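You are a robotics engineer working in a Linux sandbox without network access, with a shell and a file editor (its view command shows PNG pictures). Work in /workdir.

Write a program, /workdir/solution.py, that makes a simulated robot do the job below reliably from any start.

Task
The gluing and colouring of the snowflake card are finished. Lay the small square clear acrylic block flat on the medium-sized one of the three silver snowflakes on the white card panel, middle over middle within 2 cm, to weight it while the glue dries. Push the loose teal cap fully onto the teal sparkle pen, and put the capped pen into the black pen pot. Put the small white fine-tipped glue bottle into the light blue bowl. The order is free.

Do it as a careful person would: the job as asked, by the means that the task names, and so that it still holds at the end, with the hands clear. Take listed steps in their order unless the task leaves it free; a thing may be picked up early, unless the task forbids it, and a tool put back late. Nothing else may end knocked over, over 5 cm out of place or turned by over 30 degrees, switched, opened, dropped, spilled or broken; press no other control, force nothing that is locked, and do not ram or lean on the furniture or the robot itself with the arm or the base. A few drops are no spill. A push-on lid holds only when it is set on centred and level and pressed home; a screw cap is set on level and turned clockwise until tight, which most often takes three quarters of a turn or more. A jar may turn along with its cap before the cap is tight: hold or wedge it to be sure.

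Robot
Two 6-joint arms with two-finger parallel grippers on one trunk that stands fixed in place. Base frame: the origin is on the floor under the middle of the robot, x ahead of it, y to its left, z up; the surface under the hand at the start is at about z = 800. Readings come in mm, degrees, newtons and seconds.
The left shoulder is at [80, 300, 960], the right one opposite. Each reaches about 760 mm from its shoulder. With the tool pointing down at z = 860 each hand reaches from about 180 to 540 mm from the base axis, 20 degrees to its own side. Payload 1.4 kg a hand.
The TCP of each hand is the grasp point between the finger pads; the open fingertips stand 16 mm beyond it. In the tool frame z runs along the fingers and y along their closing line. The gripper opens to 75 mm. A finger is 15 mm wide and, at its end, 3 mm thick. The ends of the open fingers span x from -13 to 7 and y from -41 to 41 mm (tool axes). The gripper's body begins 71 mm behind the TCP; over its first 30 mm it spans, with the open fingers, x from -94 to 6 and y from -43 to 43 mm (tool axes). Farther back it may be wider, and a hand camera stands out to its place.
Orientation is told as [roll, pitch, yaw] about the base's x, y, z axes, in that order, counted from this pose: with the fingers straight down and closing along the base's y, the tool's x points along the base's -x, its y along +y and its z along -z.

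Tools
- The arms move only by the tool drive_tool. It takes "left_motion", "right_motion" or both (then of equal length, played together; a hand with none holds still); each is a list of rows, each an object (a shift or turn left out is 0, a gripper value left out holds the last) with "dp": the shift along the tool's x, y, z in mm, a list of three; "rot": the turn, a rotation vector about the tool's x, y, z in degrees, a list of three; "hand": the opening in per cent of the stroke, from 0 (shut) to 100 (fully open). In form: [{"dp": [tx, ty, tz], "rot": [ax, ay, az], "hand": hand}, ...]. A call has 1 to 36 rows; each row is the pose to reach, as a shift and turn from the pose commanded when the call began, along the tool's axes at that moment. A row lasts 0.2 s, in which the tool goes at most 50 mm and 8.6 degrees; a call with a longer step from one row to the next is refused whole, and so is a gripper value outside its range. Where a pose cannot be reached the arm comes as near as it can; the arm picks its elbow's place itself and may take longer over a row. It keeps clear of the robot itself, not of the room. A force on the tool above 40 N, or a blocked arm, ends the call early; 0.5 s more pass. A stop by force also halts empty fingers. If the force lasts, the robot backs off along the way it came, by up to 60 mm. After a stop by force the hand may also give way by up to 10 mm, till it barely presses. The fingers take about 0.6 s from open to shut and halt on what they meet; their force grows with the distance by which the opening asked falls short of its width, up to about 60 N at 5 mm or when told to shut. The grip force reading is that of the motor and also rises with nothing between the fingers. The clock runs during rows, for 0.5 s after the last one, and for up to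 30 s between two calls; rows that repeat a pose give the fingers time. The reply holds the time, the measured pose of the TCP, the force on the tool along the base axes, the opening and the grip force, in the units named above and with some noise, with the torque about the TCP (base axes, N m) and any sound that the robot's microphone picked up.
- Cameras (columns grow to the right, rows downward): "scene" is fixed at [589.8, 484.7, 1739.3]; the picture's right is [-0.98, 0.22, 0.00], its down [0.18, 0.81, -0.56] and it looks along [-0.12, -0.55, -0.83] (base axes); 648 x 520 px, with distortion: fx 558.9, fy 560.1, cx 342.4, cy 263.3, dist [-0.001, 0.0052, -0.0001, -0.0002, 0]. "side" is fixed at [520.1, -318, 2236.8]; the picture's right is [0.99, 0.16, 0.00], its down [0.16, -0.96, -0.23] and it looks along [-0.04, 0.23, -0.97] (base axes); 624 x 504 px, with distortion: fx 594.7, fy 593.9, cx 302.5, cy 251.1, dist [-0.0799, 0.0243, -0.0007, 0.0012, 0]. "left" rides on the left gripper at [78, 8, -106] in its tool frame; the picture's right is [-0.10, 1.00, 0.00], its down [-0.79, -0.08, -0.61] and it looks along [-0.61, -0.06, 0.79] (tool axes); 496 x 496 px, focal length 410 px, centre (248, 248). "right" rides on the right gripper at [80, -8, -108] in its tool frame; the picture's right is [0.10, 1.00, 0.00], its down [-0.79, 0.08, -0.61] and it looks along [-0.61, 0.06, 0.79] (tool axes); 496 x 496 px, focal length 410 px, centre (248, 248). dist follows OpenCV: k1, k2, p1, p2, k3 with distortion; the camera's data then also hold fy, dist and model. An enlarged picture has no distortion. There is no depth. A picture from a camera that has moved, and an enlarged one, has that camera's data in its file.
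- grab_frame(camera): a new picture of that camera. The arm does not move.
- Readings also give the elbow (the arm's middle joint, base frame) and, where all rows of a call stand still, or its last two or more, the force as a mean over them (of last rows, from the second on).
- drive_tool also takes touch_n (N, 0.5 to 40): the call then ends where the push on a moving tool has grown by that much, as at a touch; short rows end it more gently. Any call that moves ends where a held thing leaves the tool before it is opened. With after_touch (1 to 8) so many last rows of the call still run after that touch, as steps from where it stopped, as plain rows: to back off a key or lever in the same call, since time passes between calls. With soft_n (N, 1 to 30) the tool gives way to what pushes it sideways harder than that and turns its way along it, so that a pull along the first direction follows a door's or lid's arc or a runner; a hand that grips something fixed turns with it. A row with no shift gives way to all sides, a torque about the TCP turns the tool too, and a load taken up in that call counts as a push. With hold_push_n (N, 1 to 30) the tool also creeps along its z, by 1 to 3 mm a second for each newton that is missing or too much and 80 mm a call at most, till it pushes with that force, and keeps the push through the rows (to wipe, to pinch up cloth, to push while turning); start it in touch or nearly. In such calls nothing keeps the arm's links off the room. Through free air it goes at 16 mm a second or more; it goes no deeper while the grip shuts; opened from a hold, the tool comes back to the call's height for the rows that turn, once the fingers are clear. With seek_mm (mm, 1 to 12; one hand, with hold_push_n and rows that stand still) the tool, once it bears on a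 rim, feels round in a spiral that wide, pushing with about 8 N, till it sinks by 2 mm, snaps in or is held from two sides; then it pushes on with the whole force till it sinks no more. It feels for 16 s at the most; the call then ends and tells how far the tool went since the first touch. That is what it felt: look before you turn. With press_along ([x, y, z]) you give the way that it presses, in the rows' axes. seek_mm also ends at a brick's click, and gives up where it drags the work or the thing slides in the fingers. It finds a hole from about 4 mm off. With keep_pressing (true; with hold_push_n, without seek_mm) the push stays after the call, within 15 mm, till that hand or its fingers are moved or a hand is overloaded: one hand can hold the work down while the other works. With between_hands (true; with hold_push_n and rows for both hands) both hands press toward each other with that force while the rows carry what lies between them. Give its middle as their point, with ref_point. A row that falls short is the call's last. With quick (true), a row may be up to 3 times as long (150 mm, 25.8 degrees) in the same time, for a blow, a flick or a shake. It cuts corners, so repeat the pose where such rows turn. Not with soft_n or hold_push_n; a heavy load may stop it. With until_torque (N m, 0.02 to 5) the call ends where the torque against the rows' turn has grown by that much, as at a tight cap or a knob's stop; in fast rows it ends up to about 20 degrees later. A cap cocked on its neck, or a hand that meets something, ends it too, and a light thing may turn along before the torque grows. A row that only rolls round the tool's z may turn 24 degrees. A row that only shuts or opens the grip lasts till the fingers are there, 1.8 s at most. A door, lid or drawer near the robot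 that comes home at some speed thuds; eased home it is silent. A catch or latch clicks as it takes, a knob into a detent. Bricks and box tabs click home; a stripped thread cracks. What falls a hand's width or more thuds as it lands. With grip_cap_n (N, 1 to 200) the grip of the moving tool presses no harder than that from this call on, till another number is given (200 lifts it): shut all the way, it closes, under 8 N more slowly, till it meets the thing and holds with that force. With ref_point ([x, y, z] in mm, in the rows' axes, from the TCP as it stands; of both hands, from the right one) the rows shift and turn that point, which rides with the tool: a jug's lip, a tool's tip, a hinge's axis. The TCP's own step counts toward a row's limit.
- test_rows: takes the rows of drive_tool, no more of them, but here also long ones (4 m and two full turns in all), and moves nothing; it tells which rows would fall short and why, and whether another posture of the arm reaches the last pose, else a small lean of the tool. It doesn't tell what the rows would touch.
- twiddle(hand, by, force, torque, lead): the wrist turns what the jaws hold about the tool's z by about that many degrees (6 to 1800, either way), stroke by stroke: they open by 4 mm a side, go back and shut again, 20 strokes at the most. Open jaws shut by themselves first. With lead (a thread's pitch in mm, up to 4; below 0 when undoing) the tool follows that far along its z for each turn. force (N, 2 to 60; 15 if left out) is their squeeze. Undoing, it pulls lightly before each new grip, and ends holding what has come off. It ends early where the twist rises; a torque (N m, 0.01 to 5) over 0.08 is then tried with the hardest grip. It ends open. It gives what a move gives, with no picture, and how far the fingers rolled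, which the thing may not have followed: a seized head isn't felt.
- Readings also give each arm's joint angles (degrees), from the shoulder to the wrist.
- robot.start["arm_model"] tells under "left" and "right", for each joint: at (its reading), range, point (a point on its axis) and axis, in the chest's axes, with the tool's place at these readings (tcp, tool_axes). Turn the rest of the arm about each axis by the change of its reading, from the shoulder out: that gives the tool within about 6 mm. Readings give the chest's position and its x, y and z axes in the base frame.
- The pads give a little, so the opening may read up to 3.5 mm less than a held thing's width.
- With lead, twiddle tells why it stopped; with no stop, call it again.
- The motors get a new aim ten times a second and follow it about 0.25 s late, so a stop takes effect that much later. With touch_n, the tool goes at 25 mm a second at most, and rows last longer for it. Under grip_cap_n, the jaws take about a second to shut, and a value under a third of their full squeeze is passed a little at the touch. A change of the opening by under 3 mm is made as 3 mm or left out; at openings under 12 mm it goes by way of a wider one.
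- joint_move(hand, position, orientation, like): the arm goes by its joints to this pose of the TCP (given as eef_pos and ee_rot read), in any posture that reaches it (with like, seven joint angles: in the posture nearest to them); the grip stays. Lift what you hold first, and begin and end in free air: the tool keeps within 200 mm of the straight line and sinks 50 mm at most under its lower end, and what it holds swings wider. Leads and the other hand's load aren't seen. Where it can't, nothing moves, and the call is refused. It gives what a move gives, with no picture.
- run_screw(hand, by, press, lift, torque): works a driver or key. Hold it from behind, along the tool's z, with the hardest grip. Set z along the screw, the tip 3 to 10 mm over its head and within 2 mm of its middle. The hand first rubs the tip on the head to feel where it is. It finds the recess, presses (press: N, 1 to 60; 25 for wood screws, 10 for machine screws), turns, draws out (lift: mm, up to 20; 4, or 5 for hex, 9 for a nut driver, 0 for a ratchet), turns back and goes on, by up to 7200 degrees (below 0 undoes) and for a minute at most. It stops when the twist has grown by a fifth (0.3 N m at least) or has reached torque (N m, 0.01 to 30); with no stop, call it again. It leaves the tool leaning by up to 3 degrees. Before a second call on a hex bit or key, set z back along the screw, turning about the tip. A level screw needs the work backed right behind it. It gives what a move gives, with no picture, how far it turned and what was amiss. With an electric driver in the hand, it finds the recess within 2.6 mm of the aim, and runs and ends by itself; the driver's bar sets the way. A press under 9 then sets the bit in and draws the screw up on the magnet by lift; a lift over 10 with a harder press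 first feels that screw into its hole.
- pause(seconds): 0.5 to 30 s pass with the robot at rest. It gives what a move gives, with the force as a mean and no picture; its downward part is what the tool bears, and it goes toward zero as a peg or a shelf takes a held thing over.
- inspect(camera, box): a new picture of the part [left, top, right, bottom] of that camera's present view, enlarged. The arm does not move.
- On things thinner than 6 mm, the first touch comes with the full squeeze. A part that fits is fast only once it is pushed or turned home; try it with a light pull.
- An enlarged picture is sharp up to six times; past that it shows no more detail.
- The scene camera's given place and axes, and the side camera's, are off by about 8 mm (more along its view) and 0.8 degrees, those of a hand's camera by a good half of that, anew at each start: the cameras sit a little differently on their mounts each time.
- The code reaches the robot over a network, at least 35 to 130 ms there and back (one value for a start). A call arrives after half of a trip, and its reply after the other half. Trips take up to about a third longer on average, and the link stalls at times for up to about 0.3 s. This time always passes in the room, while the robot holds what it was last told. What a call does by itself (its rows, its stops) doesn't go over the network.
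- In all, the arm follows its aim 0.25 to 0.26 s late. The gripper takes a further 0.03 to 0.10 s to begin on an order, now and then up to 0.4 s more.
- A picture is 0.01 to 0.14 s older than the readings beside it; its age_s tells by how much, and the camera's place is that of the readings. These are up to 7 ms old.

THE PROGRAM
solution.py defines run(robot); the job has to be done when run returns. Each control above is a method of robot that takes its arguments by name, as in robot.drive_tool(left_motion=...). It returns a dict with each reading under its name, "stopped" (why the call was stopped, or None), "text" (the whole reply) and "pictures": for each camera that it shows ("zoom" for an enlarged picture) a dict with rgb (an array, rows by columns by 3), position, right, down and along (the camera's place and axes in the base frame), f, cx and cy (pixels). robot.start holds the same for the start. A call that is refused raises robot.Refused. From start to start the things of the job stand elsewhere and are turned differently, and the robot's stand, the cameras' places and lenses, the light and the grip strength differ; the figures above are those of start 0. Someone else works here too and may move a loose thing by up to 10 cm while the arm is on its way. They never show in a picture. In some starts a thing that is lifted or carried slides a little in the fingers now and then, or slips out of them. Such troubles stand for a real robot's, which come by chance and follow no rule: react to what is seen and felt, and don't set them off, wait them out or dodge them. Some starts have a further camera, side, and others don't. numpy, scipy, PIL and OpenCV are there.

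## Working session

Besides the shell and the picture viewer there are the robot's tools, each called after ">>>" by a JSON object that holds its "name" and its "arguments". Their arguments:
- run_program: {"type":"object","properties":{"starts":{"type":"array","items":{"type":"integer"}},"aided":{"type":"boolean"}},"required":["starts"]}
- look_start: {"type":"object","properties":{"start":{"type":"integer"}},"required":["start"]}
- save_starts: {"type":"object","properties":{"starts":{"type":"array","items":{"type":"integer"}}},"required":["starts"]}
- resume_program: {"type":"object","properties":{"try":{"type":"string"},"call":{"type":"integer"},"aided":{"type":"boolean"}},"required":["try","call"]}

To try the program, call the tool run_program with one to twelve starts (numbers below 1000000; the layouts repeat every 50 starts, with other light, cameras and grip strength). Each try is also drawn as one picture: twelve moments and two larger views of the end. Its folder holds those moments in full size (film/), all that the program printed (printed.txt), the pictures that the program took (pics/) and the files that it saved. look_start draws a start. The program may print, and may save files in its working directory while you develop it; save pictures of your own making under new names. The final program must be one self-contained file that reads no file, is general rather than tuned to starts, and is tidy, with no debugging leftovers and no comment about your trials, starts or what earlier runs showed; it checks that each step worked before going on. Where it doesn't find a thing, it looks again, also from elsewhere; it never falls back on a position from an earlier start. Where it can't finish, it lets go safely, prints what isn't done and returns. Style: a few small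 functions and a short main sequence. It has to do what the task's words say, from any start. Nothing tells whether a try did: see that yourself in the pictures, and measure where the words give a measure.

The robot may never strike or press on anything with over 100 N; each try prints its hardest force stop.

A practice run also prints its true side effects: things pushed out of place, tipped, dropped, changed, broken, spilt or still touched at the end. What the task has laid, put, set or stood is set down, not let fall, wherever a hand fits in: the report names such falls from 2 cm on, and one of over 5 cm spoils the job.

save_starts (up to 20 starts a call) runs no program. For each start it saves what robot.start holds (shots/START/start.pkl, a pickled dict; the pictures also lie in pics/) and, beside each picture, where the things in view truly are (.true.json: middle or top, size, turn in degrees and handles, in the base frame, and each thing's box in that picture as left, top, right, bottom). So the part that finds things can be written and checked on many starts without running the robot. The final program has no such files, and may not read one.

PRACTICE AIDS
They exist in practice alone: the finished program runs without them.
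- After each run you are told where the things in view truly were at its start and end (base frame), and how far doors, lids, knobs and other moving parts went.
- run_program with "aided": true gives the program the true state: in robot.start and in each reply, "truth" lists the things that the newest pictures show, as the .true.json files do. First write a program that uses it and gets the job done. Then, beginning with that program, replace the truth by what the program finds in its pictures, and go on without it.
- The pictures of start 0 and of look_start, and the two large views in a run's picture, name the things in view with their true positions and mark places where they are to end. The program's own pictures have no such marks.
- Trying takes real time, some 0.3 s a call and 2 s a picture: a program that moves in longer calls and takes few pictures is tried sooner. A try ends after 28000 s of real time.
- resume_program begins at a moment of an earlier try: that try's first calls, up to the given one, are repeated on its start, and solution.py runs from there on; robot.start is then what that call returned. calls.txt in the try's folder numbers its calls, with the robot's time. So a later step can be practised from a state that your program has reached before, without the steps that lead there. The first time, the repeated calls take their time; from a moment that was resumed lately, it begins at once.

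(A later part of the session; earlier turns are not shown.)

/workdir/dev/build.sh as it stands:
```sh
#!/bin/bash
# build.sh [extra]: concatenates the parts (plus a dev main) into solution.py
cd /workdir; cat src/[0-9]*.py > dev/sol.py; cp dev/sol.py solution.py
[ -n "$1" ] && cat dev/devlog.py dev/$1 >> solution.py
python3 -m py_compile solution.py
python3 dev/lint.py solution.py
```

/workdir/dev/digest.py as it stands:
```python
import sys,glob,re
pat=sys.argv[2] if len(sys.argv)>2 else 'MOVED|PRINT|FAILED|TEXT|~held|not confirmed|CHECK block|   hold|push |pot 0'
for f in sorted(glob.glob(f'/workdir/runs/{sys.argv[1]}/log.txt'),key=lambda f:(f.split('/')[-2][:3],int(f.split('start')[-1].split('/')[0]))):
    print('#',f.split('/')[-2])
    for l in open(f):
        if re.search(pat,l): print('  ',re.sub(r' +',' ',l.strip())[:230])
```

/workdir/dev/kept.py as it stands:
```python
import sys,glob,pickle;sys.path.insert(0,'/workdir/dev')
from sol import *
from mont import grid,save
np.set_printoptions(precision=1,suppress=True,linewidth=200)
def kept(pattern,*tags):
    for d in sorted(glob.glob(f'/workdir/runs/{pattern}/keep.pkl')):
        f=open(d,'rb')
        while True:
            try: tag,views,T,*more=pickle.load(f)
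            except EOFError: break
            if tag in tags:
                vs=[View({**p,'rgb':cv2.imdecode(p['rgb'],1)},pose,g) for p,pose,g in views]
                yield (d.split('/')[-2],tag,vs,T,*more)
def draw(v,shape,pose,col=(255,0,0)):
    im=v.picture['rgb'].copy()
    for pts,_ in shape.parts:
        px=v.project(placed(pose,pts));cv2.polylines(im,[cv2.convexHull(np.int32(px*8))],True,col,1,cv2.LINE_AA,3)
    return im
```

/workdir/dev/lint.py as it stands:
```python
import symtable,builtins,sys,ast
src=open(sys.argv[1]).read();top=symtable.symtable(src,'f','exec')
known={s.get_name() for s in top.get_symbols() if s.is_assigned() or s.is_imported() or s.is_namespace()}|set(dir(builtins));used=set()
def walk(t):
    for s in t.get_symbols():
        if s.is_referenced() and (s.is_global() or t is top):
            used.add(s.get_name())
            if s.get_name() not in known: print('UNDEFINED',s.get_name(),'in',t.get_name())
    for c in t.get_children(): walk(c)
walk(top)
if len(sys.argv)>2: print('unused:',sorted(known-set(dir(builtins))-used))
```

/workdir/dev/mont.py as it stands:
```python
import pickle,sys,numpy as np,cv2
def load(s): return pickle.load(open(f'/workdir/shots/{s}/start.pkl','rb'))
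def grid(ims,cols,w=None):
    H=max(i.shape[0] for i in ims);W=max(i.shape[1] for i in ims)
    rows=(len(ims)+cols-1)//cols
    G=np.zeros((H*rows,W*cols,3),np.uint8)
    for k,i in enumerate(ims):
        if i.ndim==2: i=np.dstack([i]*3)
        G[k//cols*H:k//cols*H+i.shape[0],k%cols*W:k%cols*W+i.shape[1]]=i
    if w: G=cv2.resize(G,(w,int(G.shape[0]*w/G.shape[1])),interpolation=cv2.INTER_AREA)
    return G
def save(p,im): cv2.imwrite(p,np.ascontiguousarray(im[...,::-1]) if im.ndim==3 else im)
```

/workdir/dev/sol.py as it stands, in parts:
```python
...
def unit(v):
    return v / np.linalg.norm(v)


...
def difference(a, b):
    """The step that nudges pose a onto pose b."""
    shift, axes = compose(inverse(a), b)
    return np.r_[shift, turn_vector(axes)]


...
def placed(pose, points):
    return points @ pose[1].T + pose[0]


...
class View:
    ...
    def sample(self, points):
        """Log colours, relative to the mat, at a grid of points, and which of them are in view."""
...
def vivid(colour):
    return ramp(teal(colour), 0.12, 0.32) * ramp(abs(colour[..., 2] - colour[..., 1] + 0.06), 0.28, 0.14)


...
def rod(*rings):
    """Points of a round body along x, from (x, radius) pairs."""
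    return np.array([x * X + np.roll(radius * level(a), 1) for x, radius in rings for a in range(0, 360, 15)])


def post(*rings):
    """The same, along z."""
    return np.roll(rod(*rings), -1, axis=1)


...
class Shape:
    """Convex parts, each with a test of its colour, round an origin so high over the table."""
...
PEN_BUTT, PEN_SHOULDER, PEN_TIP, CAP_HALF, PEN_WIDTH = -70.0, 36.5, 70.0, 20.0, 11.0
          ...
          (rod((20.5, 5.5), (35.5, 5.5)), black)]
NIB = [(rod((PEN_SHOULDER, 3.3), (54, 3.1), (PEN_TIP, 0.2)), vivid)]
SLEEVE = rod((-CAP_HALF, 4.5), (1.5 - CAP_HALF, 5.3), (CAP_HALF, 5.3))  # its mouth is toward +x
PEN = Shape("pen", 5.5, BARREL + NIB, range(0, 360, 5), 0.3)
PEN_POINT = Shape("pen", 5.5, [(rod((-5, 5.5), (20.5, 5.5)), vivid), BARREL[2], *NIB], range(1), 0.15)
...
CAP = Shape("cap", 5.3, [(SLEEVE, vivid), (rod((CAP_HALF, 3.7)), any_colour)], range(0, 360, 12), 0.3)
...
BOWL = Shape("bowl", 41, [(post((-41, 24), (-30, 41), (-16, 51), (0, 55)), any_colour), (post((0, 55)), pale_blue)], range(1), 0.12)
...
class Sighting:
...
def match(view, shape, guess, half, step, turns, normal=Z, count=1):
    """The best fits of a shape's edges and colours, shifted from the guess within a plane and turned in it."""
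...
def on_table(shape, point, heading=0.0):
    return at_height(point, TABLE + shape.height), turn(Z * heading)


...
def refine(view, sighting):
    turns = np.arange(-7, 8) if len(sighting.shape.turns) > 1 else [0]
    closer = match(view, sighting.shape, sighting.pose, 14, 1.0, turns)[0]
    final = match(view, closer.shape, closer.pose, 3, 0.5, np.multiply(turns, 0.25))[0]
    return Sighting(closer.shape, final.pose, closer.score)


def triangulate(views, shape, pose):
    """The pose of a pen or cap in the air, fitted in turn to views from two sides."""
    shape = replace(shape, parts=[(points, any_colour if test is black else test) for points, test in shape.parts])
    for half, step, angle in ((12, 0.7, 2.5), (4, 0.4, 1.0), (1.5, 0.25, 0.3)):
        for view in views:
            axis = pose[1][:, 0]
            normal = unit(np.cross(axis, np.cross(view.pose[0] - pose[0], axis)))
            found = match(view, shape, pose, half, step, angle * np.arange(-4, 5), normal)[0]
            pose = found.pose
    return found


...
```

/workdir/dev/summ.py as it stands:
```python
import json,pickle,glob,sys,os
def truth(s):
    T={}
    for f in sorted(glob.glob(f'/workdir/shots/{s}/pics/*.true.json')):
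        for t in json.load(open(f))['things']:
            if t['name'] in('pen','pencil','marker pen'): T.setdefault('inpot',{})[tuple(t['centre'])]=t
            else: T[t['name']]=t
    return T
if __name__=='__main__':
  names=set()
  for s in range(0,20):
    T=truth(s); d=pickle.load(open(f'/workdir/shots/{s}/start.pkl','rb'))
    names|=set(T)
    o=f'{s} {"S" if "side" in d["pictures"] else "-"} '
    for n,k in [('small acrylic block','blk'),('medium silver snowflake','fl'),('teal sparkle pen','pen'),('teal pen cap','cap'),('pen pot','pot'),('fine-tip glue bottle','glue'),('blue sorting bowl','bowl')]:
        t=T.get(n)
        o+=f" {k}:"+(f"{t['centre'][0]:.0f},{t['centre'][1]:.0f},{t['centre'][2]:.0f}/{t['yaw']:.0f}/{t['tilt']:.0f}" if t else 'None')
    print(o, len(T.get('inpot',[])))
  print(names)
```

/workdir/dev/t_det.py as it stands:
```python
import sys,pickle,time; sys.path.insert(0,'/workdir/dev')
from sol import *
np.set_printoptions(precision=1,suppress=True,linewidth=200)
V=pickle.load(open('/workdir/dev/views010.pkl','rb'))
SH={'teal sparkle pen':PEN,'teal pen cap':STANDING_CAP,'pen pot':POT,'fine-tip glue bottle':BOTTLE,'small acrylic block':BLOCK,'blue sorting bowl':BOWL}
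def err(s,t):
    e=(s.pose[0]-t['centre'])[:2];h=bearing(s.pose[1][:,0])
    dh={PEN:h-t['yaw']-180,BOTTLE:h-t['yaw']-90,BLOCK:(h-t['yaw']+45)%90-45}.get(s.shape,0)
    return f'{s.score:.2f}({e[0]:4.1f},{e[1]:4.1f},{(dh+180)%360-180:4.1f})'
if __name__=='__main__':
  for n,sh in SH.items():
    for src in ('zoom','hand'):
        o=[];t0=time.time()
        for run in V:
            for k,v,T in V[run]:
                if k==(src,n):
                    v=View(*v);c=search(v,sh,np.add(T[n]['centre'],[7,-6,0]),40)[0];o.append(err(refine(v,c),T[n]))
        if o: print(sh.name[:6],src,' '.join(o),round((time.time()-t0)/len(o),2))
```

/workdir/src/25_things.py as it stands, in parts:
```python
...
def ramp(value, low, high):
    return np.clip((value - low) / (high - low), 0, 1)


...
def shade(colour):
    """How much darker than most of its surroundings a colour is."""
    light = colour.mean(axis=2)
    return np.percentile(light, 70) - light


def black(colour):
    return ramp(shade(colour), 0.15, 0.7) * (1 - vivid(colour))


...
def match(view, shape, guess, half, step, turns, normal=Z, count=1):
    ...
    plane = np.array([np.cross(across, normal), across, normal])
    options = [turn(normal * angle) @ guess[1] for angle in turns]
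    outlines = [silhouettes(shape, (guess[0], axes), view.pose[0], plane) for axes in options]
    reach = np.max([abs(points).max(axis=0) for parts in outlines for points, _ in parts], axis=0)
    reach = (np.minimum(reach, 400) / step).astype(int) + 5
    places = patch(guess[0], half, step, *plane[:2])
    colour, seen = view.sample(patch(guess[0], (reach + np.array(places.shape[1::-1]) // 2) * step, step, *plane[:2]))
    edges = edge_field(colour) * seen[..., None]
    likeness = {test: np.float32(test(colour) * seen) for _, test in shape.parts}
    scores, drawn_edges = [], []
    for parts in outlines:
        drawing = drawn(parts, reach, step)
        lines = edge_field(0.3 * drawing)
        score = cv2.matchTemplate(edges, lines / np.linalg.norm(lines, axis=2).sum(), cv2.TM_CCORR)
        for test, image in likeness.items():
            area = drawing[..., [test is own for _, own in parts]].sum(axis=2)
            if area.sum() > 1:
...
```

```bash
cd /workdir; python3 dev/digest.py '024_*' 'MOVED|PRINT|FAILED|TEXT|~held|not confirmed|CHECK block|push |pot 0|creep|marker|leans|hold .* 0\.[01]' | cut -c1-260
```

```text
# 024_start1
   pen pot 0.58 [ 0.5 -0.5] 0
   ~held fine-tip glue bottle off in tool by [-5.2 0.3 2.4] right
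   hold left pen 0.30 [ 0.1 0.4 -2.4 0. -0.3 0.2]
   hold right pen 0.08 [ 0.1 1.2 1.2 -0. -0.4 -1.2]
   235s PRINT Trying again: the pen is not seen in the right hand.
   hold right pen 0.18 [ 0.6 1.4 1.6 0. -0.1 -1.2]
   hold right pen 0.26 [ 0.3 0.1 -0.3 0. -0. -0.2]
   hold right pen 0.11 [-0.4 0.2 -0. -0. -0.1 -1.2]
   creep 69/2.8 65/6.2 62/4.4 57/1.0 69/1.3 66/4.0 62/4.3 58/1.0 52/2.3 48/1.8 44/2.9 39/3.3 34/1.7 31/3.8 68/5.0 66/3.7 63/4.4 59/1.4 55/2.0 49/0.4 45/1.4 41/2.1 36/3.0 30/1.4 27/0.6 17/1.8 9/1.1 -0/1.1 ang [ 0.4 -1. ]
   push 15 True
   marker 0.07779979537898637 [-0. -0. 0.]
   leans [0, 0, 0, 0, 0, 0, 0, 0] 9.841759708091011
   pot 0 est butt [-0.7 -0.4 8.3] true butt [-1. -2.2 9.6] mid [-1. -1. 79.]
   ~MOVED small acrylic block [462. -12. 805.] -> [625. 53. 809.] yaw 156.0 tilt 0 between 344s and 371s
   CHECK block 0.53 seen [-2.3 0.1 5. ] planned [-0.3 -0.3 5. ] true [-1. 0. 5.]
# 024_start2
   pen pot 0.5 [ 3. -1.5] 0
   ~held fine-tip glue bottle off in tool by [-5.7 3.8 1.9] right
   bowl not confirmed
   hold right pen 0.02 [10.5 -0. -0.6 -0. 2.2 -1.1]
   236s PRINT Trying again: the pen is not seen in the right hand.
   hold right pen 0.01 [ 6. -0. -3.1 0. -3.2 -0.9]
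   263s PRINT Trying again: the pen is not seen in the right hand.
   hold right pen 0.02 [ 9.1 0. -3. 0. -0.9 -1.1]
   289s PRINT Trying again: the pen is not seen in the right hand.
   FAILED
# 024_start3
   pen pot 0.63 [ 0.5 -0.5] 0
   bowl not confirmed
   ~held teal sparkle pen off in tool by [ 3.5 4.3 -7.7] scene
   ~held teal sparkle pen off in tool by [ 3.5 4.3 -7.7] scene
   ~held teal sparkle pen off in tool by [ 3.5 4.3 -7.7] scene
   ~held teal sparkle pen off in tool by [ 3.5 4.3 -7.7] scene
   ~held teal sparkle pen off in tool by [ 3.5 4.3 -7.7] scene
   ~held teal sparkle pen off in tool by [ 3.5 4.3 -7.7] scene
   ~held teal sparkle pen off in tool by [ 3.5 4.3 -7.7] scene
   ~held teal sparkle pen off in tool by [ 3.5 4.3 -7.7] scene
   ~held teal sparkle pen off in tool by [ 3.5 4.3 -7.7] scene
   ~held teal sparkle pen off in tool by [ 3.8 3.7 -7.4] left
   TEXT left heard: thud stopped in row 11 (left hand): the held thing left the tool; the commanded pose is now the measured one
   226s PRINT Trying again: left hand: stopped in row 11 (left hand): the held thing left the tool; the commanded pose is now the measured one.
   ~held teal sparkle pen off in tool by [ 3.2 3.6 -8.2] scene
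   ~MOVED teal pen cap [560. 130. 820.] -> [608. -15. 806.] yaw 87.0 tilt 90 between 211s and 232s
   ~held teal sparkle pen off in tool by [ 3.2 3.6 -8.2] scene
   ~held teal sparkle pen off in tool by [ 3.2 3.6 -8.2] scene
   ~held teal sparkle pen off in tool by [ 3.2 3.6 -8.2] scene
   ~held teal sparkle pen off in tool by [ 3.2 3.6 -8.2] scene
   ~held teal sparkle pen off in tool by [ 3.2 3.6 -8.2] scene
   ~held teal sparkle pen off in tool by [ 3.2 3.6 -8.2] scene
   ~held teal sparkle pen off in tool by [ 3.2 3.6 -8.2] scene
   ~held teal sparkle pen off in tool by [ 3.2 3.6 -8.2] scene
   ~held teal sparkle pen off in tool by [ 3.2 3.6 -8.2] scene
   ~held teal sparkle pen off in tool by [ 3.2 3.6 -8.2] left
   240s PRINT Trying again: the cap is no longer where it was seen.
   ~held teal sparkle pen off in tool by [ 3.2 3.6 -8.2] scene
   ~held teal sparkle pen off in tool by [ 3.2 3.7 -8.2] left
   253s PRINT Trying again: the cap is no longer where it was seen.
   FAILED
# 024_start4
   TEXT left left hand out of reach, approached as far as the arm can: row 3 (row 3: joint 4 at its end (1 is at the shoulder); short by 26.0 mm and 0.0 degrees)
   pen pot 0.62 [4. 1.5] 0
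   bowl not confirmed
   ~held teal sparkle pen off in tool by [ 4.3 2.8 -2.8] left
   ~held teal sparkle pen off in tool by [ 5.3 0.2 -3.9] right
   ~held teal sparkle pen off in tool by [ 5.3 0.2 -3.9] left
   hold right pen 0.01 [-3. -0.5 -6.6 0.1 2.5 -2.8]
   242s PRINT Trying again: the pen is not seen in the right hand.
   ~held teal sparkle pen off in tool by [ 5.3 0.8 -3.8] right
   ~held teal sparkle pen off in tool by [ 5.3 0.8 -3.8] left
   hold right pen 0.02 [-5.1 -0.7 -6.9 -0. 2.1 -2.6]
   270s PRINT Trying again: the pen is not seen in the right hand.
   ~held teal sparkle pen off in tool by [ 5.3 0.6 -3.8] right
   ~held teal sparkle pen off in tool by [ 5.3 0.6 -3.8] left
   hold right pen 0.08 [ 2.2 -0.9 -7.3 0. 1. 0.5]
   299s PRINT Trying again: the pen is not seen in the right hand.
   FAILED
# 024_start5
   pen pot 0.23 [ 1.5 -1.5] 0
   bowl not confirmed
   ~held teal pen cap off in tool by [-2.6 -0.5 5.6] right
   ~held teal pen cap off in tool by [-2.6 -0.5 5.6] left
   hold right pen 0.03 [ 2.5 0.7 0.6 -0. -0. -0.3]
   258s PRINT Trying again: the pen is not seen in the right hand.
   hold right pen 0.16 [ 1.4 0.7 2.8 0. -1.6 -0.8]
   creep 71/1.6 67/4.8 64/4.5 60/1.1 68/1.7 67/1.2 63/2.1 59/1.1 53/4.9 49/1.9 45/1.4 41/0.5 36/1.3 31/1.8 26/0.4 18/2.7 10/1.0 0/0.5 ang [-3. 2.2]
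   push 10 True
   ~held teal sparkle pen off in tool by [ 4.1 2.2 -3.1] scene
   marker 0.08842164513129877 [0. 0. 0.]
   leans [0, 0, 0, 0, 0, 0, 0, 0] 4.678240030711881
   ~held teal sparkle pen off in tool by [-18.4 0.7 5.8] scene
   ~MOVED pen pot [445. 312. 849.] -> [455. 311. 849.] yaw 24.0 tilt 0 between 336s and 349s
   ~MOVED marker pen [432. 306. 872.] -> [456. 300. 866.] yaw 155.0 tilt 120 between 336s and 349s
   pot 0 est butt [2.1 0.2 7.4] true butt [30.6 3.7 15.1] mid [12. 0. 82.]
   ~MOVED small acrylic block [505. -4. 805.] -> [723. 55. 809.] yaw 70.0 tilt 0 between 364s and 394s
   CHECK block 0.45 seen [-3.3 2. 5. ] planned [-1. 1.2 5. ] true [-4. 2. 5.]
# 024_start6
   pen pot 0.61 [0.5 0. ] 0
   bowl not confirmed
   hold right pen 0.07 [-0.1 1.2 -1.6 0. 4. -0.2]
   249s PRINT Trying again: the pen is not seen in the right hand.
   hold right pen 0.05 [-0.1 1.6 -1.6 0. 4. -0.3]
   281s PRINT Trying again: the pen is not seen in the right hand.
   hold right pen 0.11 [ 1.5 2.1 -1. -0. 3.8 -0.4]
   hold right pen 0.18 [ 0.6 -0.6 -0.7 -0. -0.1 -0.9]
   hold right pen 0.04 [-0.9 -0.4 -0.4 -0. 0.4 1.9]
   330s PRINT Trying again: the pen is not seen in the right hand.
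   FAILED
```

```bash
cd /workdir && cat > dev/k1.py <<'EOF'
from kept import *
ims=[];seen=set()
for run,tag,vs,T,name,pose in kept('024_*','tri'):
    if name!='pen' or run in seen: continue
    f=triangulate(vs,PEN_POINT,pose)
    if f.score>0.1 or abs(pose[1][:,0]@vs[0].pose[1][:,2])<0.5: continue
    seen.add(run);print(run,f.score,triangulate(vs[::-1],PEN_POINT,pose).score)
    ims+=[draw(v,PEN_POINT,f.pose)[:330,100:400] for v in vs]
save('/workdir/v/a.png',grid(ims[0::2]+ims[1::2],len(ims)//2))
EOF
cd dev && python3 k1.py
```

```text
024_start1 0.07907181316161846 0.4007720358215521
024_start2 0.02386785262990896 0.48608931706929015
024_start4 0.007496651415854536 0.290526752637947
024_start5 0.026060105316109947 0.4826423267375094
024_start6 0.0711080374064487 0.4406177810792613
```

View /workdir/v/a.png

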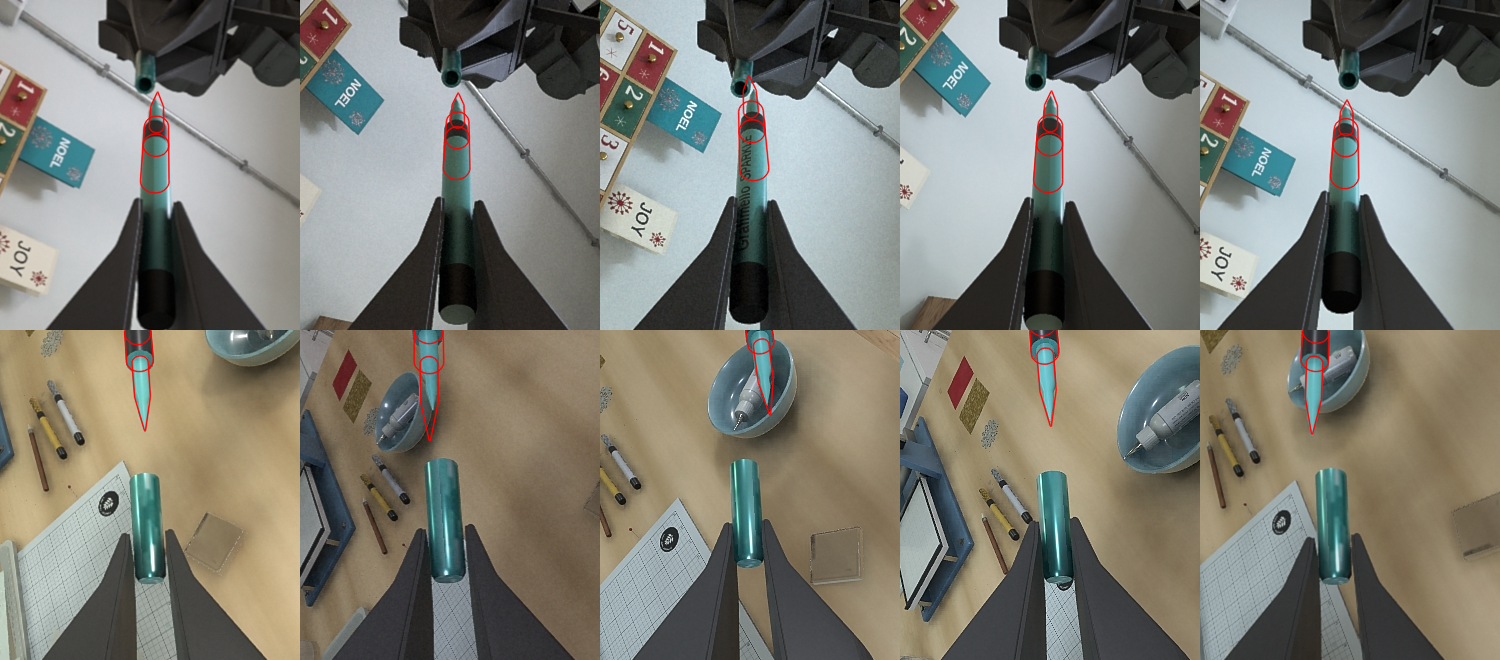

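```bash
cd /workdir && cat > dev/k2.py <<'EOF'
from kept import *
ims=[];seen=set()
for run,tag,vs,T,name,pose in kept('024_*','tri'):
    if name!='pen' or run in seen or abs(pose[1][:,0]@vs[0].pose[1][:,2])<0.5: continue
    if triangulate(vs,PEN_POINT,pose).score>0.1: continue
    seen.add(run)
    v=vs[1];im=cv2.resize(v.picture['rgb'][:150,200:300],None,fx=2.6,fy=2.6,interpolation=cv2.INTER_CUBIC)
    c=np.log((v.picture['rgb'][:150,200:300]+8.)/(v.grey+8))
    ims+=[im,cv2.resize(np.uint8(255*vivid(c)),im.shape[1::-1])]
save('/workdir/v/a.png',grid(ims[0::2]+ims[1::2],len(ims)//2))
EOF
cd dev && python3 k2.py
```

```text
(no output)
```

View /workdir/v/a.png

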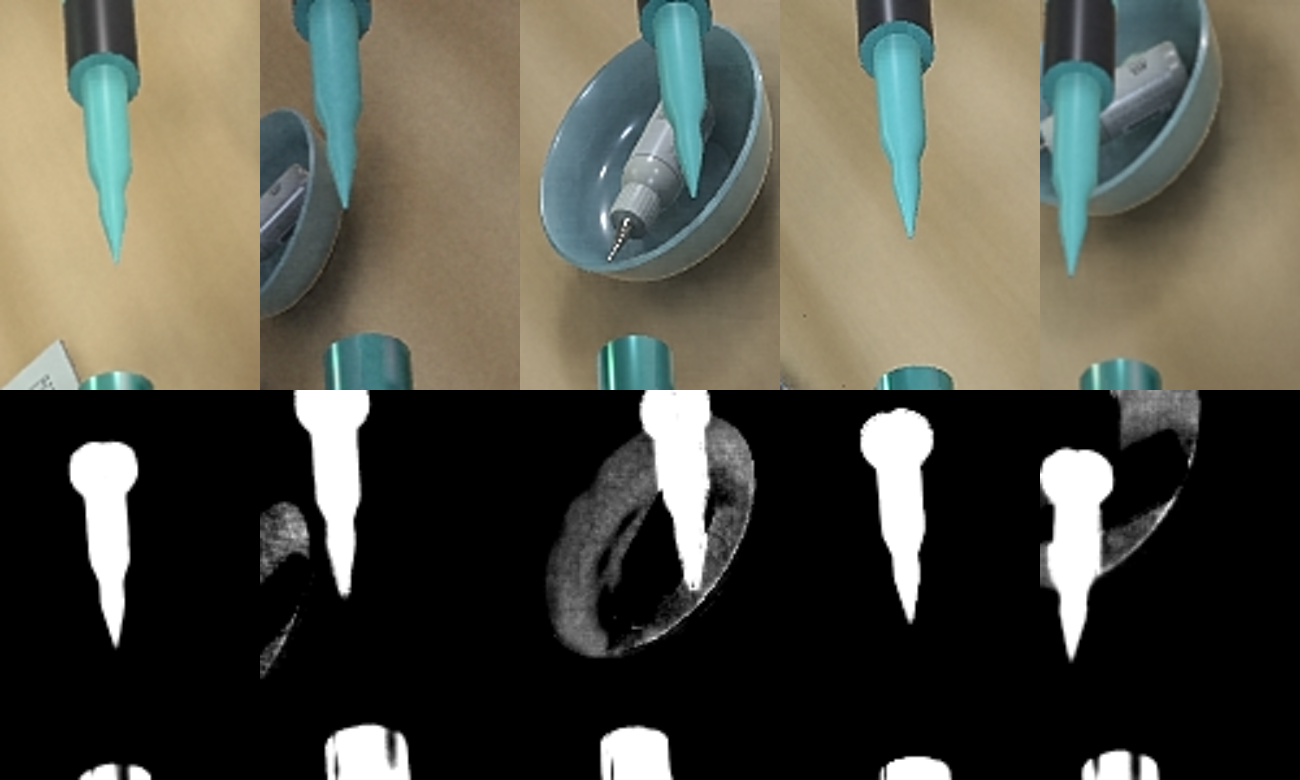

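```bash
cd /workdir && python3 - <<'EOF'
def sub(p,a,b,n=1):
    s=open(p).read();assert a in s,(p,a);open(p,'w').write(s.replace(a,b) if n==0 else s.replace(a,b,n))
p='src/25_things.py';s=open(p).read()
i=s.index('def triangulate')
s=s[:i]+'''def in_sight(view, shape, pose):
    """As much of a pen or cap as lies within the view, and against any background."""
    stations = np.arange(-80.0, 81)
    stations = stations[view.sample(placed(pose, stations[None, :, None] * X))[1][0]]
    low, high = stations.min(initial=60), stations.max(initial=-60)
    parts = [(np.c_[points[:, 0].clip(low, high), points[:, 1:]], any_colour if test is black else test)
             for points, test in shape.parts if points[:, 0].max() > low and points[:, 0].min() < high]
    return replace(shape, parts=parts or shape.parts)


def triangulate(views, shape, pose):
    """The pose of a pen or cap in the air, fitted in turn to views from two sides."""
    for half, step, angle in ((12, 0.7, 2.5), (4, 0.4, 1.0), (1.5, 0.25, 0.3)):
        scores = []
        for view in views:
            axis = pose[1][:, 0]
            normal = unit(np.cross(axis, np.cross(view.pose[0] - pose[0], axis)))
            found = match(view, in_sight(view, shape, pose), pose, half, step, angle * np.arange(-4, 5), normal)[0]
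            pose = found.pose
            scores.append(found.score)
    return Sighting(shape, pose, min(scores))


'''
open(p,'w').write(s)
sub(p,"NIB = [(rod((PEN_SHOULDER, 3.3), (54, 3.1), (PEN_TIP, 0.2)), vivid)]","NIB = [(rod((35.5, 5.5), (PEN_SHOULDER, 5.5)), vivid), (rod((PEN_SHOULDER, 3.3), (53, 3.1), (PEN_TIP, 0.2)), vivid)]")
EOF
dev/build.sh m_g.py
cat > dev/k1.py <<'EOF'
from kept import *
import sol
ims=[];seen=set()
for run,tag,vs,T,name,pose in kept(sys.argv[1],'tri'):
    cap=abs(pose[1][:,0]@vs[0].pose[1][:,2])>0.5 and name=='pen' and np.linalg.norm(vs[0].pose[0]-pose[0])>160
    sh=PEN_POINT if cap else PEN if name=='pen' else CAP
    f=triangulate(vs,sh,pose)
    print(run,name,cap,round(f.score,2),round(triangulate(vs[::-1],sh,pose).score,2),difference(pose,f.pose))
    if run in seen or not cap: continue
    seen.add(run)
    ims+=[draw(v,sh,f.pose)[:260,140:360] for v in vs]
save('/workdir/v/a.png',grid(ims[0::2]+ims[1::2],len(ims)//2))
EOF
cd dev && python3 k1.py '024_*'
```

```text
024_start1 pen True 0.18 0.15 [-6.5  0.9 -2.  -0.   1.6  0. ]
024_start1 pen True 0.17 0.28 [ 0.3  1.2  1.4  0.  -0.1 -1.2]
024_start1 pen True 0.13 0.26 [ 0.6  1.4  1.6  0.  -0.1 -1.2]
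024_start1 pen True 0.17 0.26 [ 0.3  0.1 -0.3  0.  -0.  -0.2]
024_start1 pen True 0.2 0.28 [-0.   0.2 -0.  -0.  -0.1 -1.2]
024_start1 pen True 0.15 0.29 [ 0.7 -0.1  0.   0.  -0.  -0.2]
024_start2 pen False 0.2 0.22 [ 0.5  0.5  0.5 -0.  -0.   0.3]
024_start2 pen True 0.09 0.09 [ 6.3 -0.  -1.  -0.   1.9 -0.1]
024_start2 pen True 0.08 0.07 [ 4.7  0.1 -3.   0.  -2.7 -0.4]
024_start2 pen True 0.13 0.09 [ 5.  -0.1 -1.4 -0.   1.3 -0.1]
024_start3 pen False 0.22 0.22 [ 5.6 -0.1 -2.1  0.  -0.2 -0.2]
024_start4 pen True 0.02 0.08 [10.1 -1.3 -8.4 -0.1 -2.2 -4.9]
024_start4 pen True 0.16 0.04 [-2.1 -0.9 -6.4 -0.   3.1 -3.1]
024_start4 pen True 0.15 0.05 [-1.2 -0.9 -7.1  0.   1.3  0.6]
024_start5 pen False 0.22 0.16 [ 0.2 -0.3 -4.4 -0.  -0.3  0. ]
024_start5 pen False 0.32 0.32 [1.8 0.7 0.6 0.  0.  0. ]
024_start5 pen False 0.32 0.31 [ 1.3  0.4  2.8  0.  -1.5 -0.2]
024_start6 pen True 0.23 0.12 [ 0.1  1.4 -1.4 -0.   4.1 -0.5]
024_start6 pen True 0.24 0.09 [-0.1  1.6 -1.4  0.   4.3 -0.3]
024_start6 pen True 0.19 0.15 [ 0.8  2.1 -1.  -0.   3.8 -0.7]
024_start6 pen True 0.14 0.18 [-0.  -0.6 -0.7 -0.  -0.1 -0.9]
024_start6 pen True 0.22 0.19 [-0.4  0.   0.3  0.   0.   0. ]
024_start6 pen True 0.09 0.13 [-0.5 -0.4 -0.4 -0.   0.4  1.9]
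```

View /workdir/v/a.png

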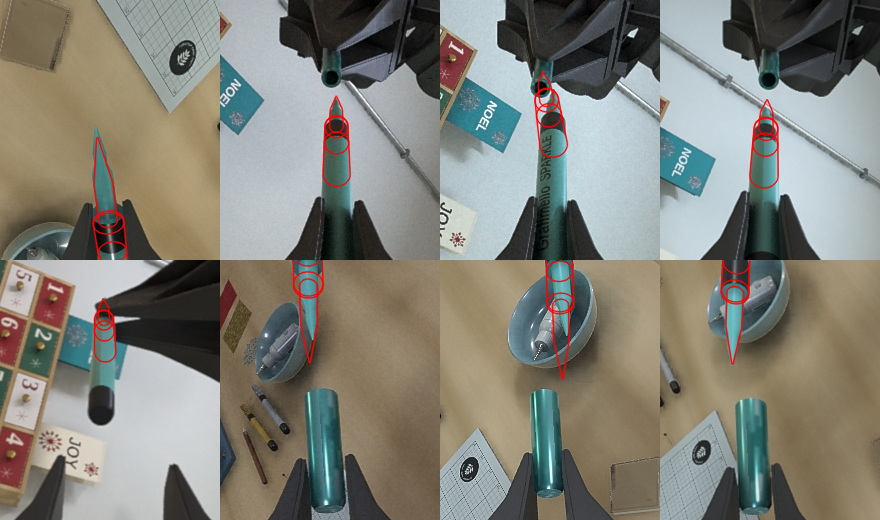

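```bash
cd /workdir && python3 - <<'EOF'
def sub(p,a,b,n=1):
    s=open(p).read();assert a in s,(p,a);open(p,'w').write(s.replace(a,b) if n==0 else s.replace(a,b,n))
p='src/25_things.py'
sub(p,'''def black(colour):
    return ramp(shade(colour), 0.15, 0.7) * (1 - vivid(colour))
''','''def dull(colour):
    return 1 - vivid(colour)


def black(colour):
    return ramp(shade(colour), 0.15, 0.7) * dull(colour)
''')
sub(p,"any_colour if test is black else test","dull if test is black else test")
sub(p,"stations.min(initial=60), stations.max(initial=-60)","stations.min(initial=60) + 2, stations.max(initial=-60) - 2")
sub(p,"np.arange(-80.0, 81)","np.arange(-90.0, 91)")
EOF
dev/build.sh m_g.py; sed -i 's/np.linalg.norm(vs\[0\].pose\[0\]-pose\[0\])>160/np.linalg.norm(vs[0].pose[0]-pose[0])>160 and vs[0].pose[0][1]<vs[1].pose[0][1]/' dev/k1.py; cd dev && python3 k1.py '024_*'
```

```text
024_start1 pen False 0.27 0.29 [-0.1  0.4 -2.4  0.  -0.3  0.2]
024_start1 pen True 0.16 0.37 [ 0.   1.2  1.4  0.  -0.1 -1.2]
024_start1 pen True 0.12 0.33 [ 0.6  1.4  1.6  0.  -0.1 -1.2]
024_start1 pen True 0.15 0.22 [ 0.3  0.1 -0.3  0.  -0.  -0.2]
024_start1 pen True 0.25 0.37 [-0.7 -0.   0.   0.  -0.1 -0.6]
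024_start1 pen True 0.14 0.27 [ 0.7 -0.1  0.   0.  -0.  -0.2]
024_start2 pen False 0.2 0.22 [ 0.5  0.5  0.6 -0.  -0.   0.3]
024_start2 pen True 0.01 0.01 [  9.9  -1.1 -13.5  -0.  -14.7   1.2]
024_start2 pen True 0.02 0.02 [  7.1  -0.6 -10.8   0.  -12.4   0.1]
024_start2 pen True 0.01 0.01 [ 4.2 -0.7 -7.1 -0.  -5.2  0.6]
024_start3 pen False 0.2 0.22 [ 5.6 -0.1 -2.1  0.  -0.2 -0.2]
024_start4 pen True 0.03 0.24 [  5.1  -2.2 -15.9  -0.1  -2.9  -2.4]
024_start4 pen True 0.13 0.14 [-6.1 -1.1 -7.5 -0.   1.2 -0.2]
024_start4 pen True 0.18 0.08 [-3.5 -1.1 -6.9  0.1  1.4  1.8]
024_start5 pen False 0.22 0.15 [ 0.2 -0.3 -4.4 -0.  -0.3  0. ]
024_start5 pen False 0.38 0.38 [0.6 0.5 0.7 0.  0.  0. ]
024_start5 pen False 0.31 0.36 [ 1.4  0.4  2.9  0.  -1.5 -0.2]
024_start6 pen True 0.18 0.18 [ 0.8  1.4 -1.4 -0.   4.1 -0.5]
024_start6 pen True 0.21 0.15 [-0.1  1.6 -1.6  0.   4.  -0.3]
024_start6 pen True 0.15 0.17 [ 1.8  2.1 -1.  -0.   3.8 -0.4]
024_start6 pen True 0.11 0.16 [ 0.7 -0.6 -0.7  0.  -0.1 -1.2]
024_start6 pen True 0.18 0.13 [-0.4  0.   0.3  0.   0.   0. ]
024_start6 pen True 0.09 0.23 [-1.2 -0.4 -0.4 -0.   0.4  1.9]
```

View /workdir/v/a.png

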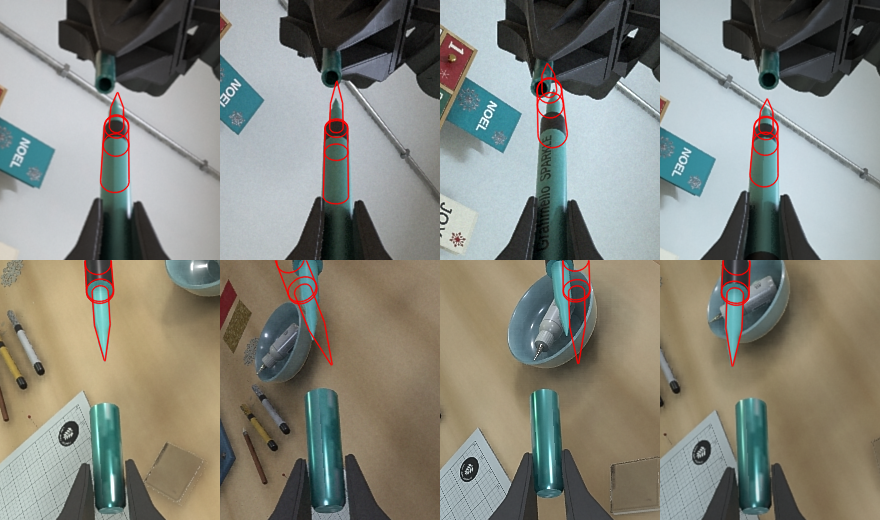

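```bash
cd /workdir && python3 - <<'EOF'
def sub(p,a,b,n=1):
    s=open(p).read();assert a in s,(p,a);open(p,'w').write(s.replace(a,b) if n==0 else s.replace(a,b,n))
p='src/25_things.py';s=open(p).read()
i=s.index('def in_sight')
s=s[:i]+'''def triangulate(views, shape, pose):
    """The pose of a pen or cap in the air, fitted in turn to views from two sides."""
    shape = replace(shape, parts=[(points, dull if test is black else test) for points, test in shape.parts])
    for half, step, angle in ((12, 0.7, 2.5), (4, 0.4, 1.0), (1.5, 0.25, 0.3)):
        scores = []
        for view in views:
            axis = pose[1][:, 0]
            normal = unit(np.cross(axis, np.cross(view.pose[0] - pose[0], axis)))
            found = match(view, shape, pose, half, step, angle * np.arange(-4, 5), normal)[0]
            pose = found.pose
            scores.append(found.score)
    return Sighting(shape, pose, max(scores))


'''
open(p,'w').write(s)
sub(p,"np.float32(test(colour) * seen)","np.float32(np.where(seen, test(colour), 0.9))")
EOF
dev/build.sh m_g.py; cd dev && python3 k1.py '024_*'
```

```text
024_start1 pen False 0.59 0.59 [-0.1  0.4 -2.4  0.  -0.3  0.2]
024_start1 pen True 0.25 0.37 [ 0.   1.2  1.4  0.  -0.1 -1.2]
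024_start1 pen True 0.38 0.36 [ 0.6  1.4  1.6  0.  -0.1 -1.2]
024_start1 pen True 0.46 0.37 [ 0.3  0.1 -0.3  0.  -0.  -0.2]
024_start1 pen True 0.29 0.37 [-0.4  0.2 -0.  -0.  -0.1 -1.2]
024_start1 pen True 0.46 0.39 [ 1.  -0.1  0.   0.  -0.  -0.2]
024_start2 pen False 0.55 0.54 [ 0.5  0.5  0.6 -0.  -0.   0.3]
024_start2 pen True 0.34 0.42 [-2.8 -0.3 -1.9  0.  -0.3  0.3]
024_start2 pen True 0.37 0.4 [-2.5 -0.1 -1.5 -0.  -0.6  0. ]
024_start2 pen True 0.4 0.41 [-1.4 -0.4 -2.6  0.  -0.3  0.3]
024_start3 pen False 0.22 0.44 [ 5.6 -0.1 -2.1  0.  -0.2 -0.2]
024_start4 pen True 0.13 0.29 [-6.4 -1.  -7.3 -0.   1.4 -1.5]
024_start4 pen True 0.15 0.34 [-6.4 -1.2 -7.3  0.   1.3  0.3]
024_start4 pen True 0.18 0.36 [-4.2 -1.  -7.1 -0.   1.2  1.7]
024_start5 pen False 0.42 0.5 [ 0.2 -0.3 -4.4 -0.  -0.3  0. ]
024_start5 pen False 0.38 0.38 [0.7 0.5 0.7 0.  0.  0. ]
024_start5 pen False 0.31 0.34 [ 1.4  0.4  3.1  0.  -1.2 -0.2]
024_start6 pen True 0.24 0.41 [ 0.8  1.4 -1.4 -0.   4.1 -0.5]
024_start6 pen True 0.21 0.4 [-0.1  1.6 -1.6  0.   4.  -0.3]
024_start6 pen True 0.32 0.4 [ 2.2  2.4 -1.  -0.   3.7 -1. ]
024_start6 pen True 0.4 0.4 [ 1.  -0.6 -0.7 -0.  -0.4 -1.2]
024_start6 pen True 0.48 0.4 [-0.4  0.   0.3  0.   0.   0. ]
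024_start6 pen True 0.15 0.36 [-1.4 -0.4 -0.4 -0.   0.4  1.9]
```

View /workdir/v/a.png

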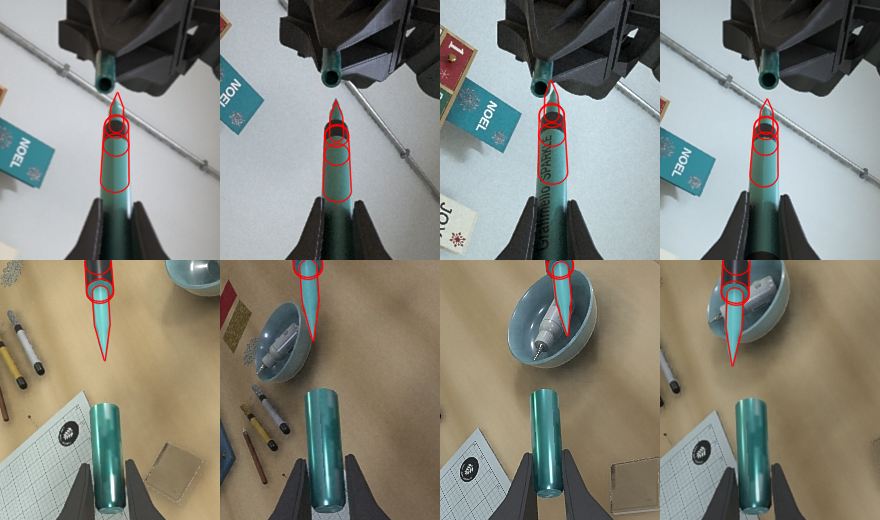

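```bash
cd /workdir && cat > dev/k3.py <<'EOF'
from kept import *
ims=[]
for run,tag,vs,T,name,pose in kept(sys.argv[1],'confirm','confirm!'):
    if name!='bowl': continue
    v=vs[0];f=refine(v,match(v,BOWL,pose,24,1.5,[0])[0]);print(run,tag,round(f.score,2),f.pose[0]-pose[0])
    ims.append(draw(v,BOWL,f.pose)[:300,60:440])
save('/workdir/v/a.png',grid(ims,3))
EOF
cd dev && python3 k3.py '024_*'; cd ..; grep -h -A0 'marker' runs/024_start[15]/log.txt; python3 - <<'EOF'
import sys,glob;sys.path.insert(0,'/workdir/dev')
from mont import *
from PIL import Image
ims=[]
for r in ('024_start1','024_start5'):
    fs=sorted(glob.glob(f'/workdir/runs/{r}/pics/*.png'),key=lambda f:int(f.split('/')[-1].split('_')[0]))
    names=[f.split('/')[-1] for f in fs];print(names[-12:])
    k=[i for i,n in enumerate(names) if 'scene' in n][-2]
    ims+=[np.array(Image.open(f).convert('RGB')) for f in fs[k-1:k+1]]
save('/workdir/v/b.png',grid(ims,4,1500))
EOF
```

```text
024_start1 confirm 0.2 [-0.5 -1.5  0. ]
024_start2 confirm! 0.07 [-4.5 -3.5  0. ]
024_start3 confirm! 0.06 [-7.  -1.5  0. ]
024_start4 confirm! 0.2 [-0.5 -2.5  0. ]
024_start5 confirm! 0.12 [-2.5 -1.   0. ]
024_start6 confirm! 0.14 [-3.  -2.5  0. ]
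marker 0.07779979537898637 [-0. -0.  0.]
--
marker 0.08842164513129877 [0. 0. 0.]
--
   ~MOVED marker pen [432. 306. 872.] -> [456. 300. 866.] yaw 155.0 tilt 120 between 336s and 349s
['255_left.png', '257_right.png', '258_left.png', '263_right.png', '264_left.png', '270_zoom.png', '271_zoom.png', '276_scene.png', '284_scene.png', '290_zoom.png', '294_left.png', '317_zoom.png']
['243_left.png', '245_right.png', '246_left.png', '250_right.png', '251_left.png', '257_zoom.png', '258_zoom.png', '267_scene.png', '281_scene.png', '287_zoom.png', '291_left.png', '316_zoom.png']
```

View /workdir/v/a.png

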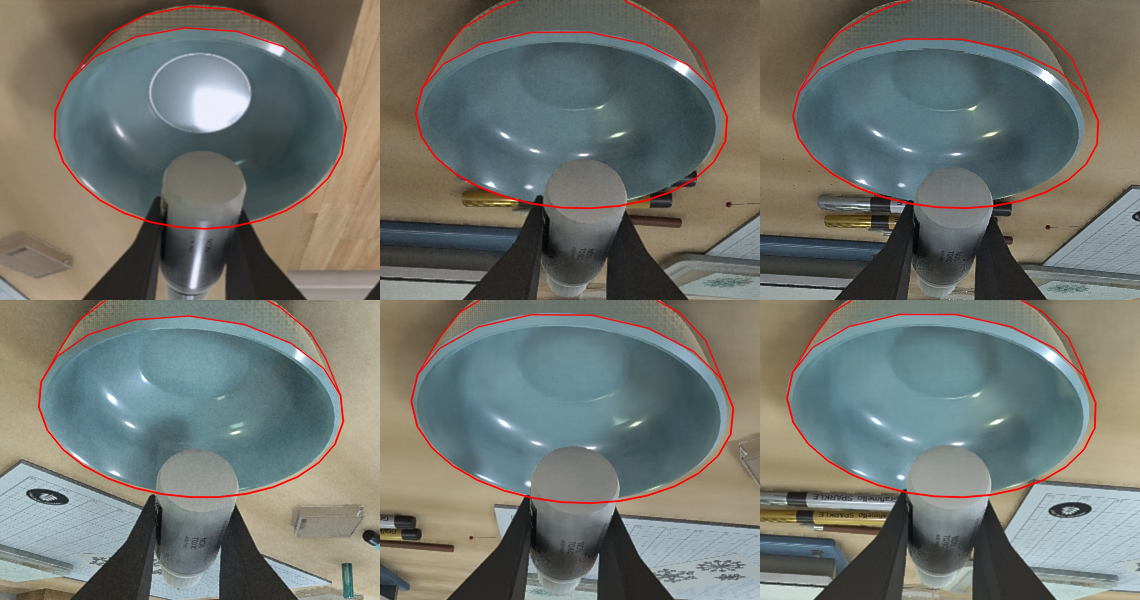

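View /workdir/v/b.png

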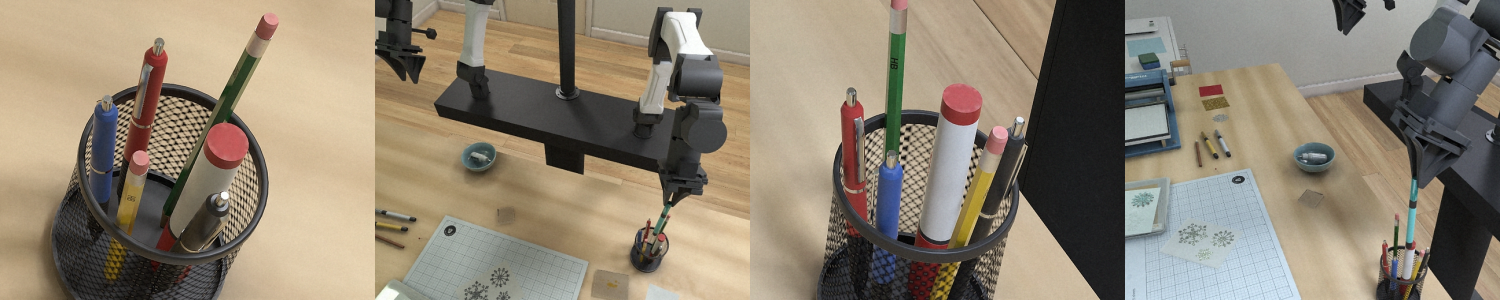

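```bash
cd /workdir/dev && cat t_marker.py; cat > k3.py <<'EOF'
from kept import *
from summ import truth
print({n:{tuple(truth(s)[n]['size']) for s in range(40) if n in truth(s)} for n in ('blue sorting bowl','pen pot','small acrylic block')})
D=[(vs[0],pose) for run,tag,vs,T,name,pose in kept('024_*','confirm','confirm!') if name=='bowl']
for r,h,inner in ((55,41,0),(54,41,0),(53,41,0),(53,42,0),(52,42,0),(54,41,50),(53,42,50),(53.5,42,49)):
    parts=[(post((-h,24),(-30,r-14),(-16,r-4),(0,r)),any_colour),(post((0,r)),pale_blue)]+([(post((0.2,inner)),pale_blue)] if inner else [])
    B=Shape('bowl',h,parts,range(1),0.1)
    print(r,h,inner,[round(float(refine(v,match(v,B,on_table(B,pose[0]),24,1.5,[0])[0]).score),2) for v,pose in D])
EOF
python3 k3.py
```

```text
from t_det import *
from mont import *
from overlay import overlay
from summ import truth
ims=[]
for run in V:
    for k,v,T in V[run]:
        if k[1]=='pen pot':
            v=View(*v);s=int(str(run).split('start')[-1]);TT=truth(s);pot=refine(v,search(v,POT,T['pen pot']['centre'],20)[0])
            m=[t for t in TT['inpot'].values() if 'marker' in t['name']][0];d=np.subtract(m['centre'],TT['pen pot']['centre'])[:2]
            f=match(v,MARKER,on_table(MARKER,pot.pose[0]),24,1.0,[0])[0]
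            print(run,k[0],round(f.score,2),(f.pose[0]-pot.pose[0])[:2],d);ims.append(overlay(v,[f],250,2.5))
save('../v/a.png',grid(ims,5))
{'blue sorting bowl': {(110.0, 107.0, 41.0)}, 'pen pot': {(80.0, 80.0, 98.0)}, 'small acrylic block': {(48.0, 48.0, 10.0)}}
55 41 0 [0.2, 0.07, 0.06, 0.2, 0.12, 0.14]
54 41 0 [0.29, 0.24, 0.08, 0.35, 0.36, 0.31]
53 41 0 [0.3, 0.39, 0.36, 0.39, 0.44, 0.43]
53 42 0 [0.29, 0.26, 0.11, 0.37, 0.39, 0.4]
52 42 0 [0.27, 0.4, 0.41, 0.4, 0.46, 0.44]
54 41 50 [0.22, 0.26, 0.31, 0.26, 0.35, 0.32]
53 42 50 [0.24, 0.29, 0.33, 0.29, 0.38, 0.36]
53.5 42 49 [0.22, 0.23, 0.27, 0.24, 0.33, 0.3]
```

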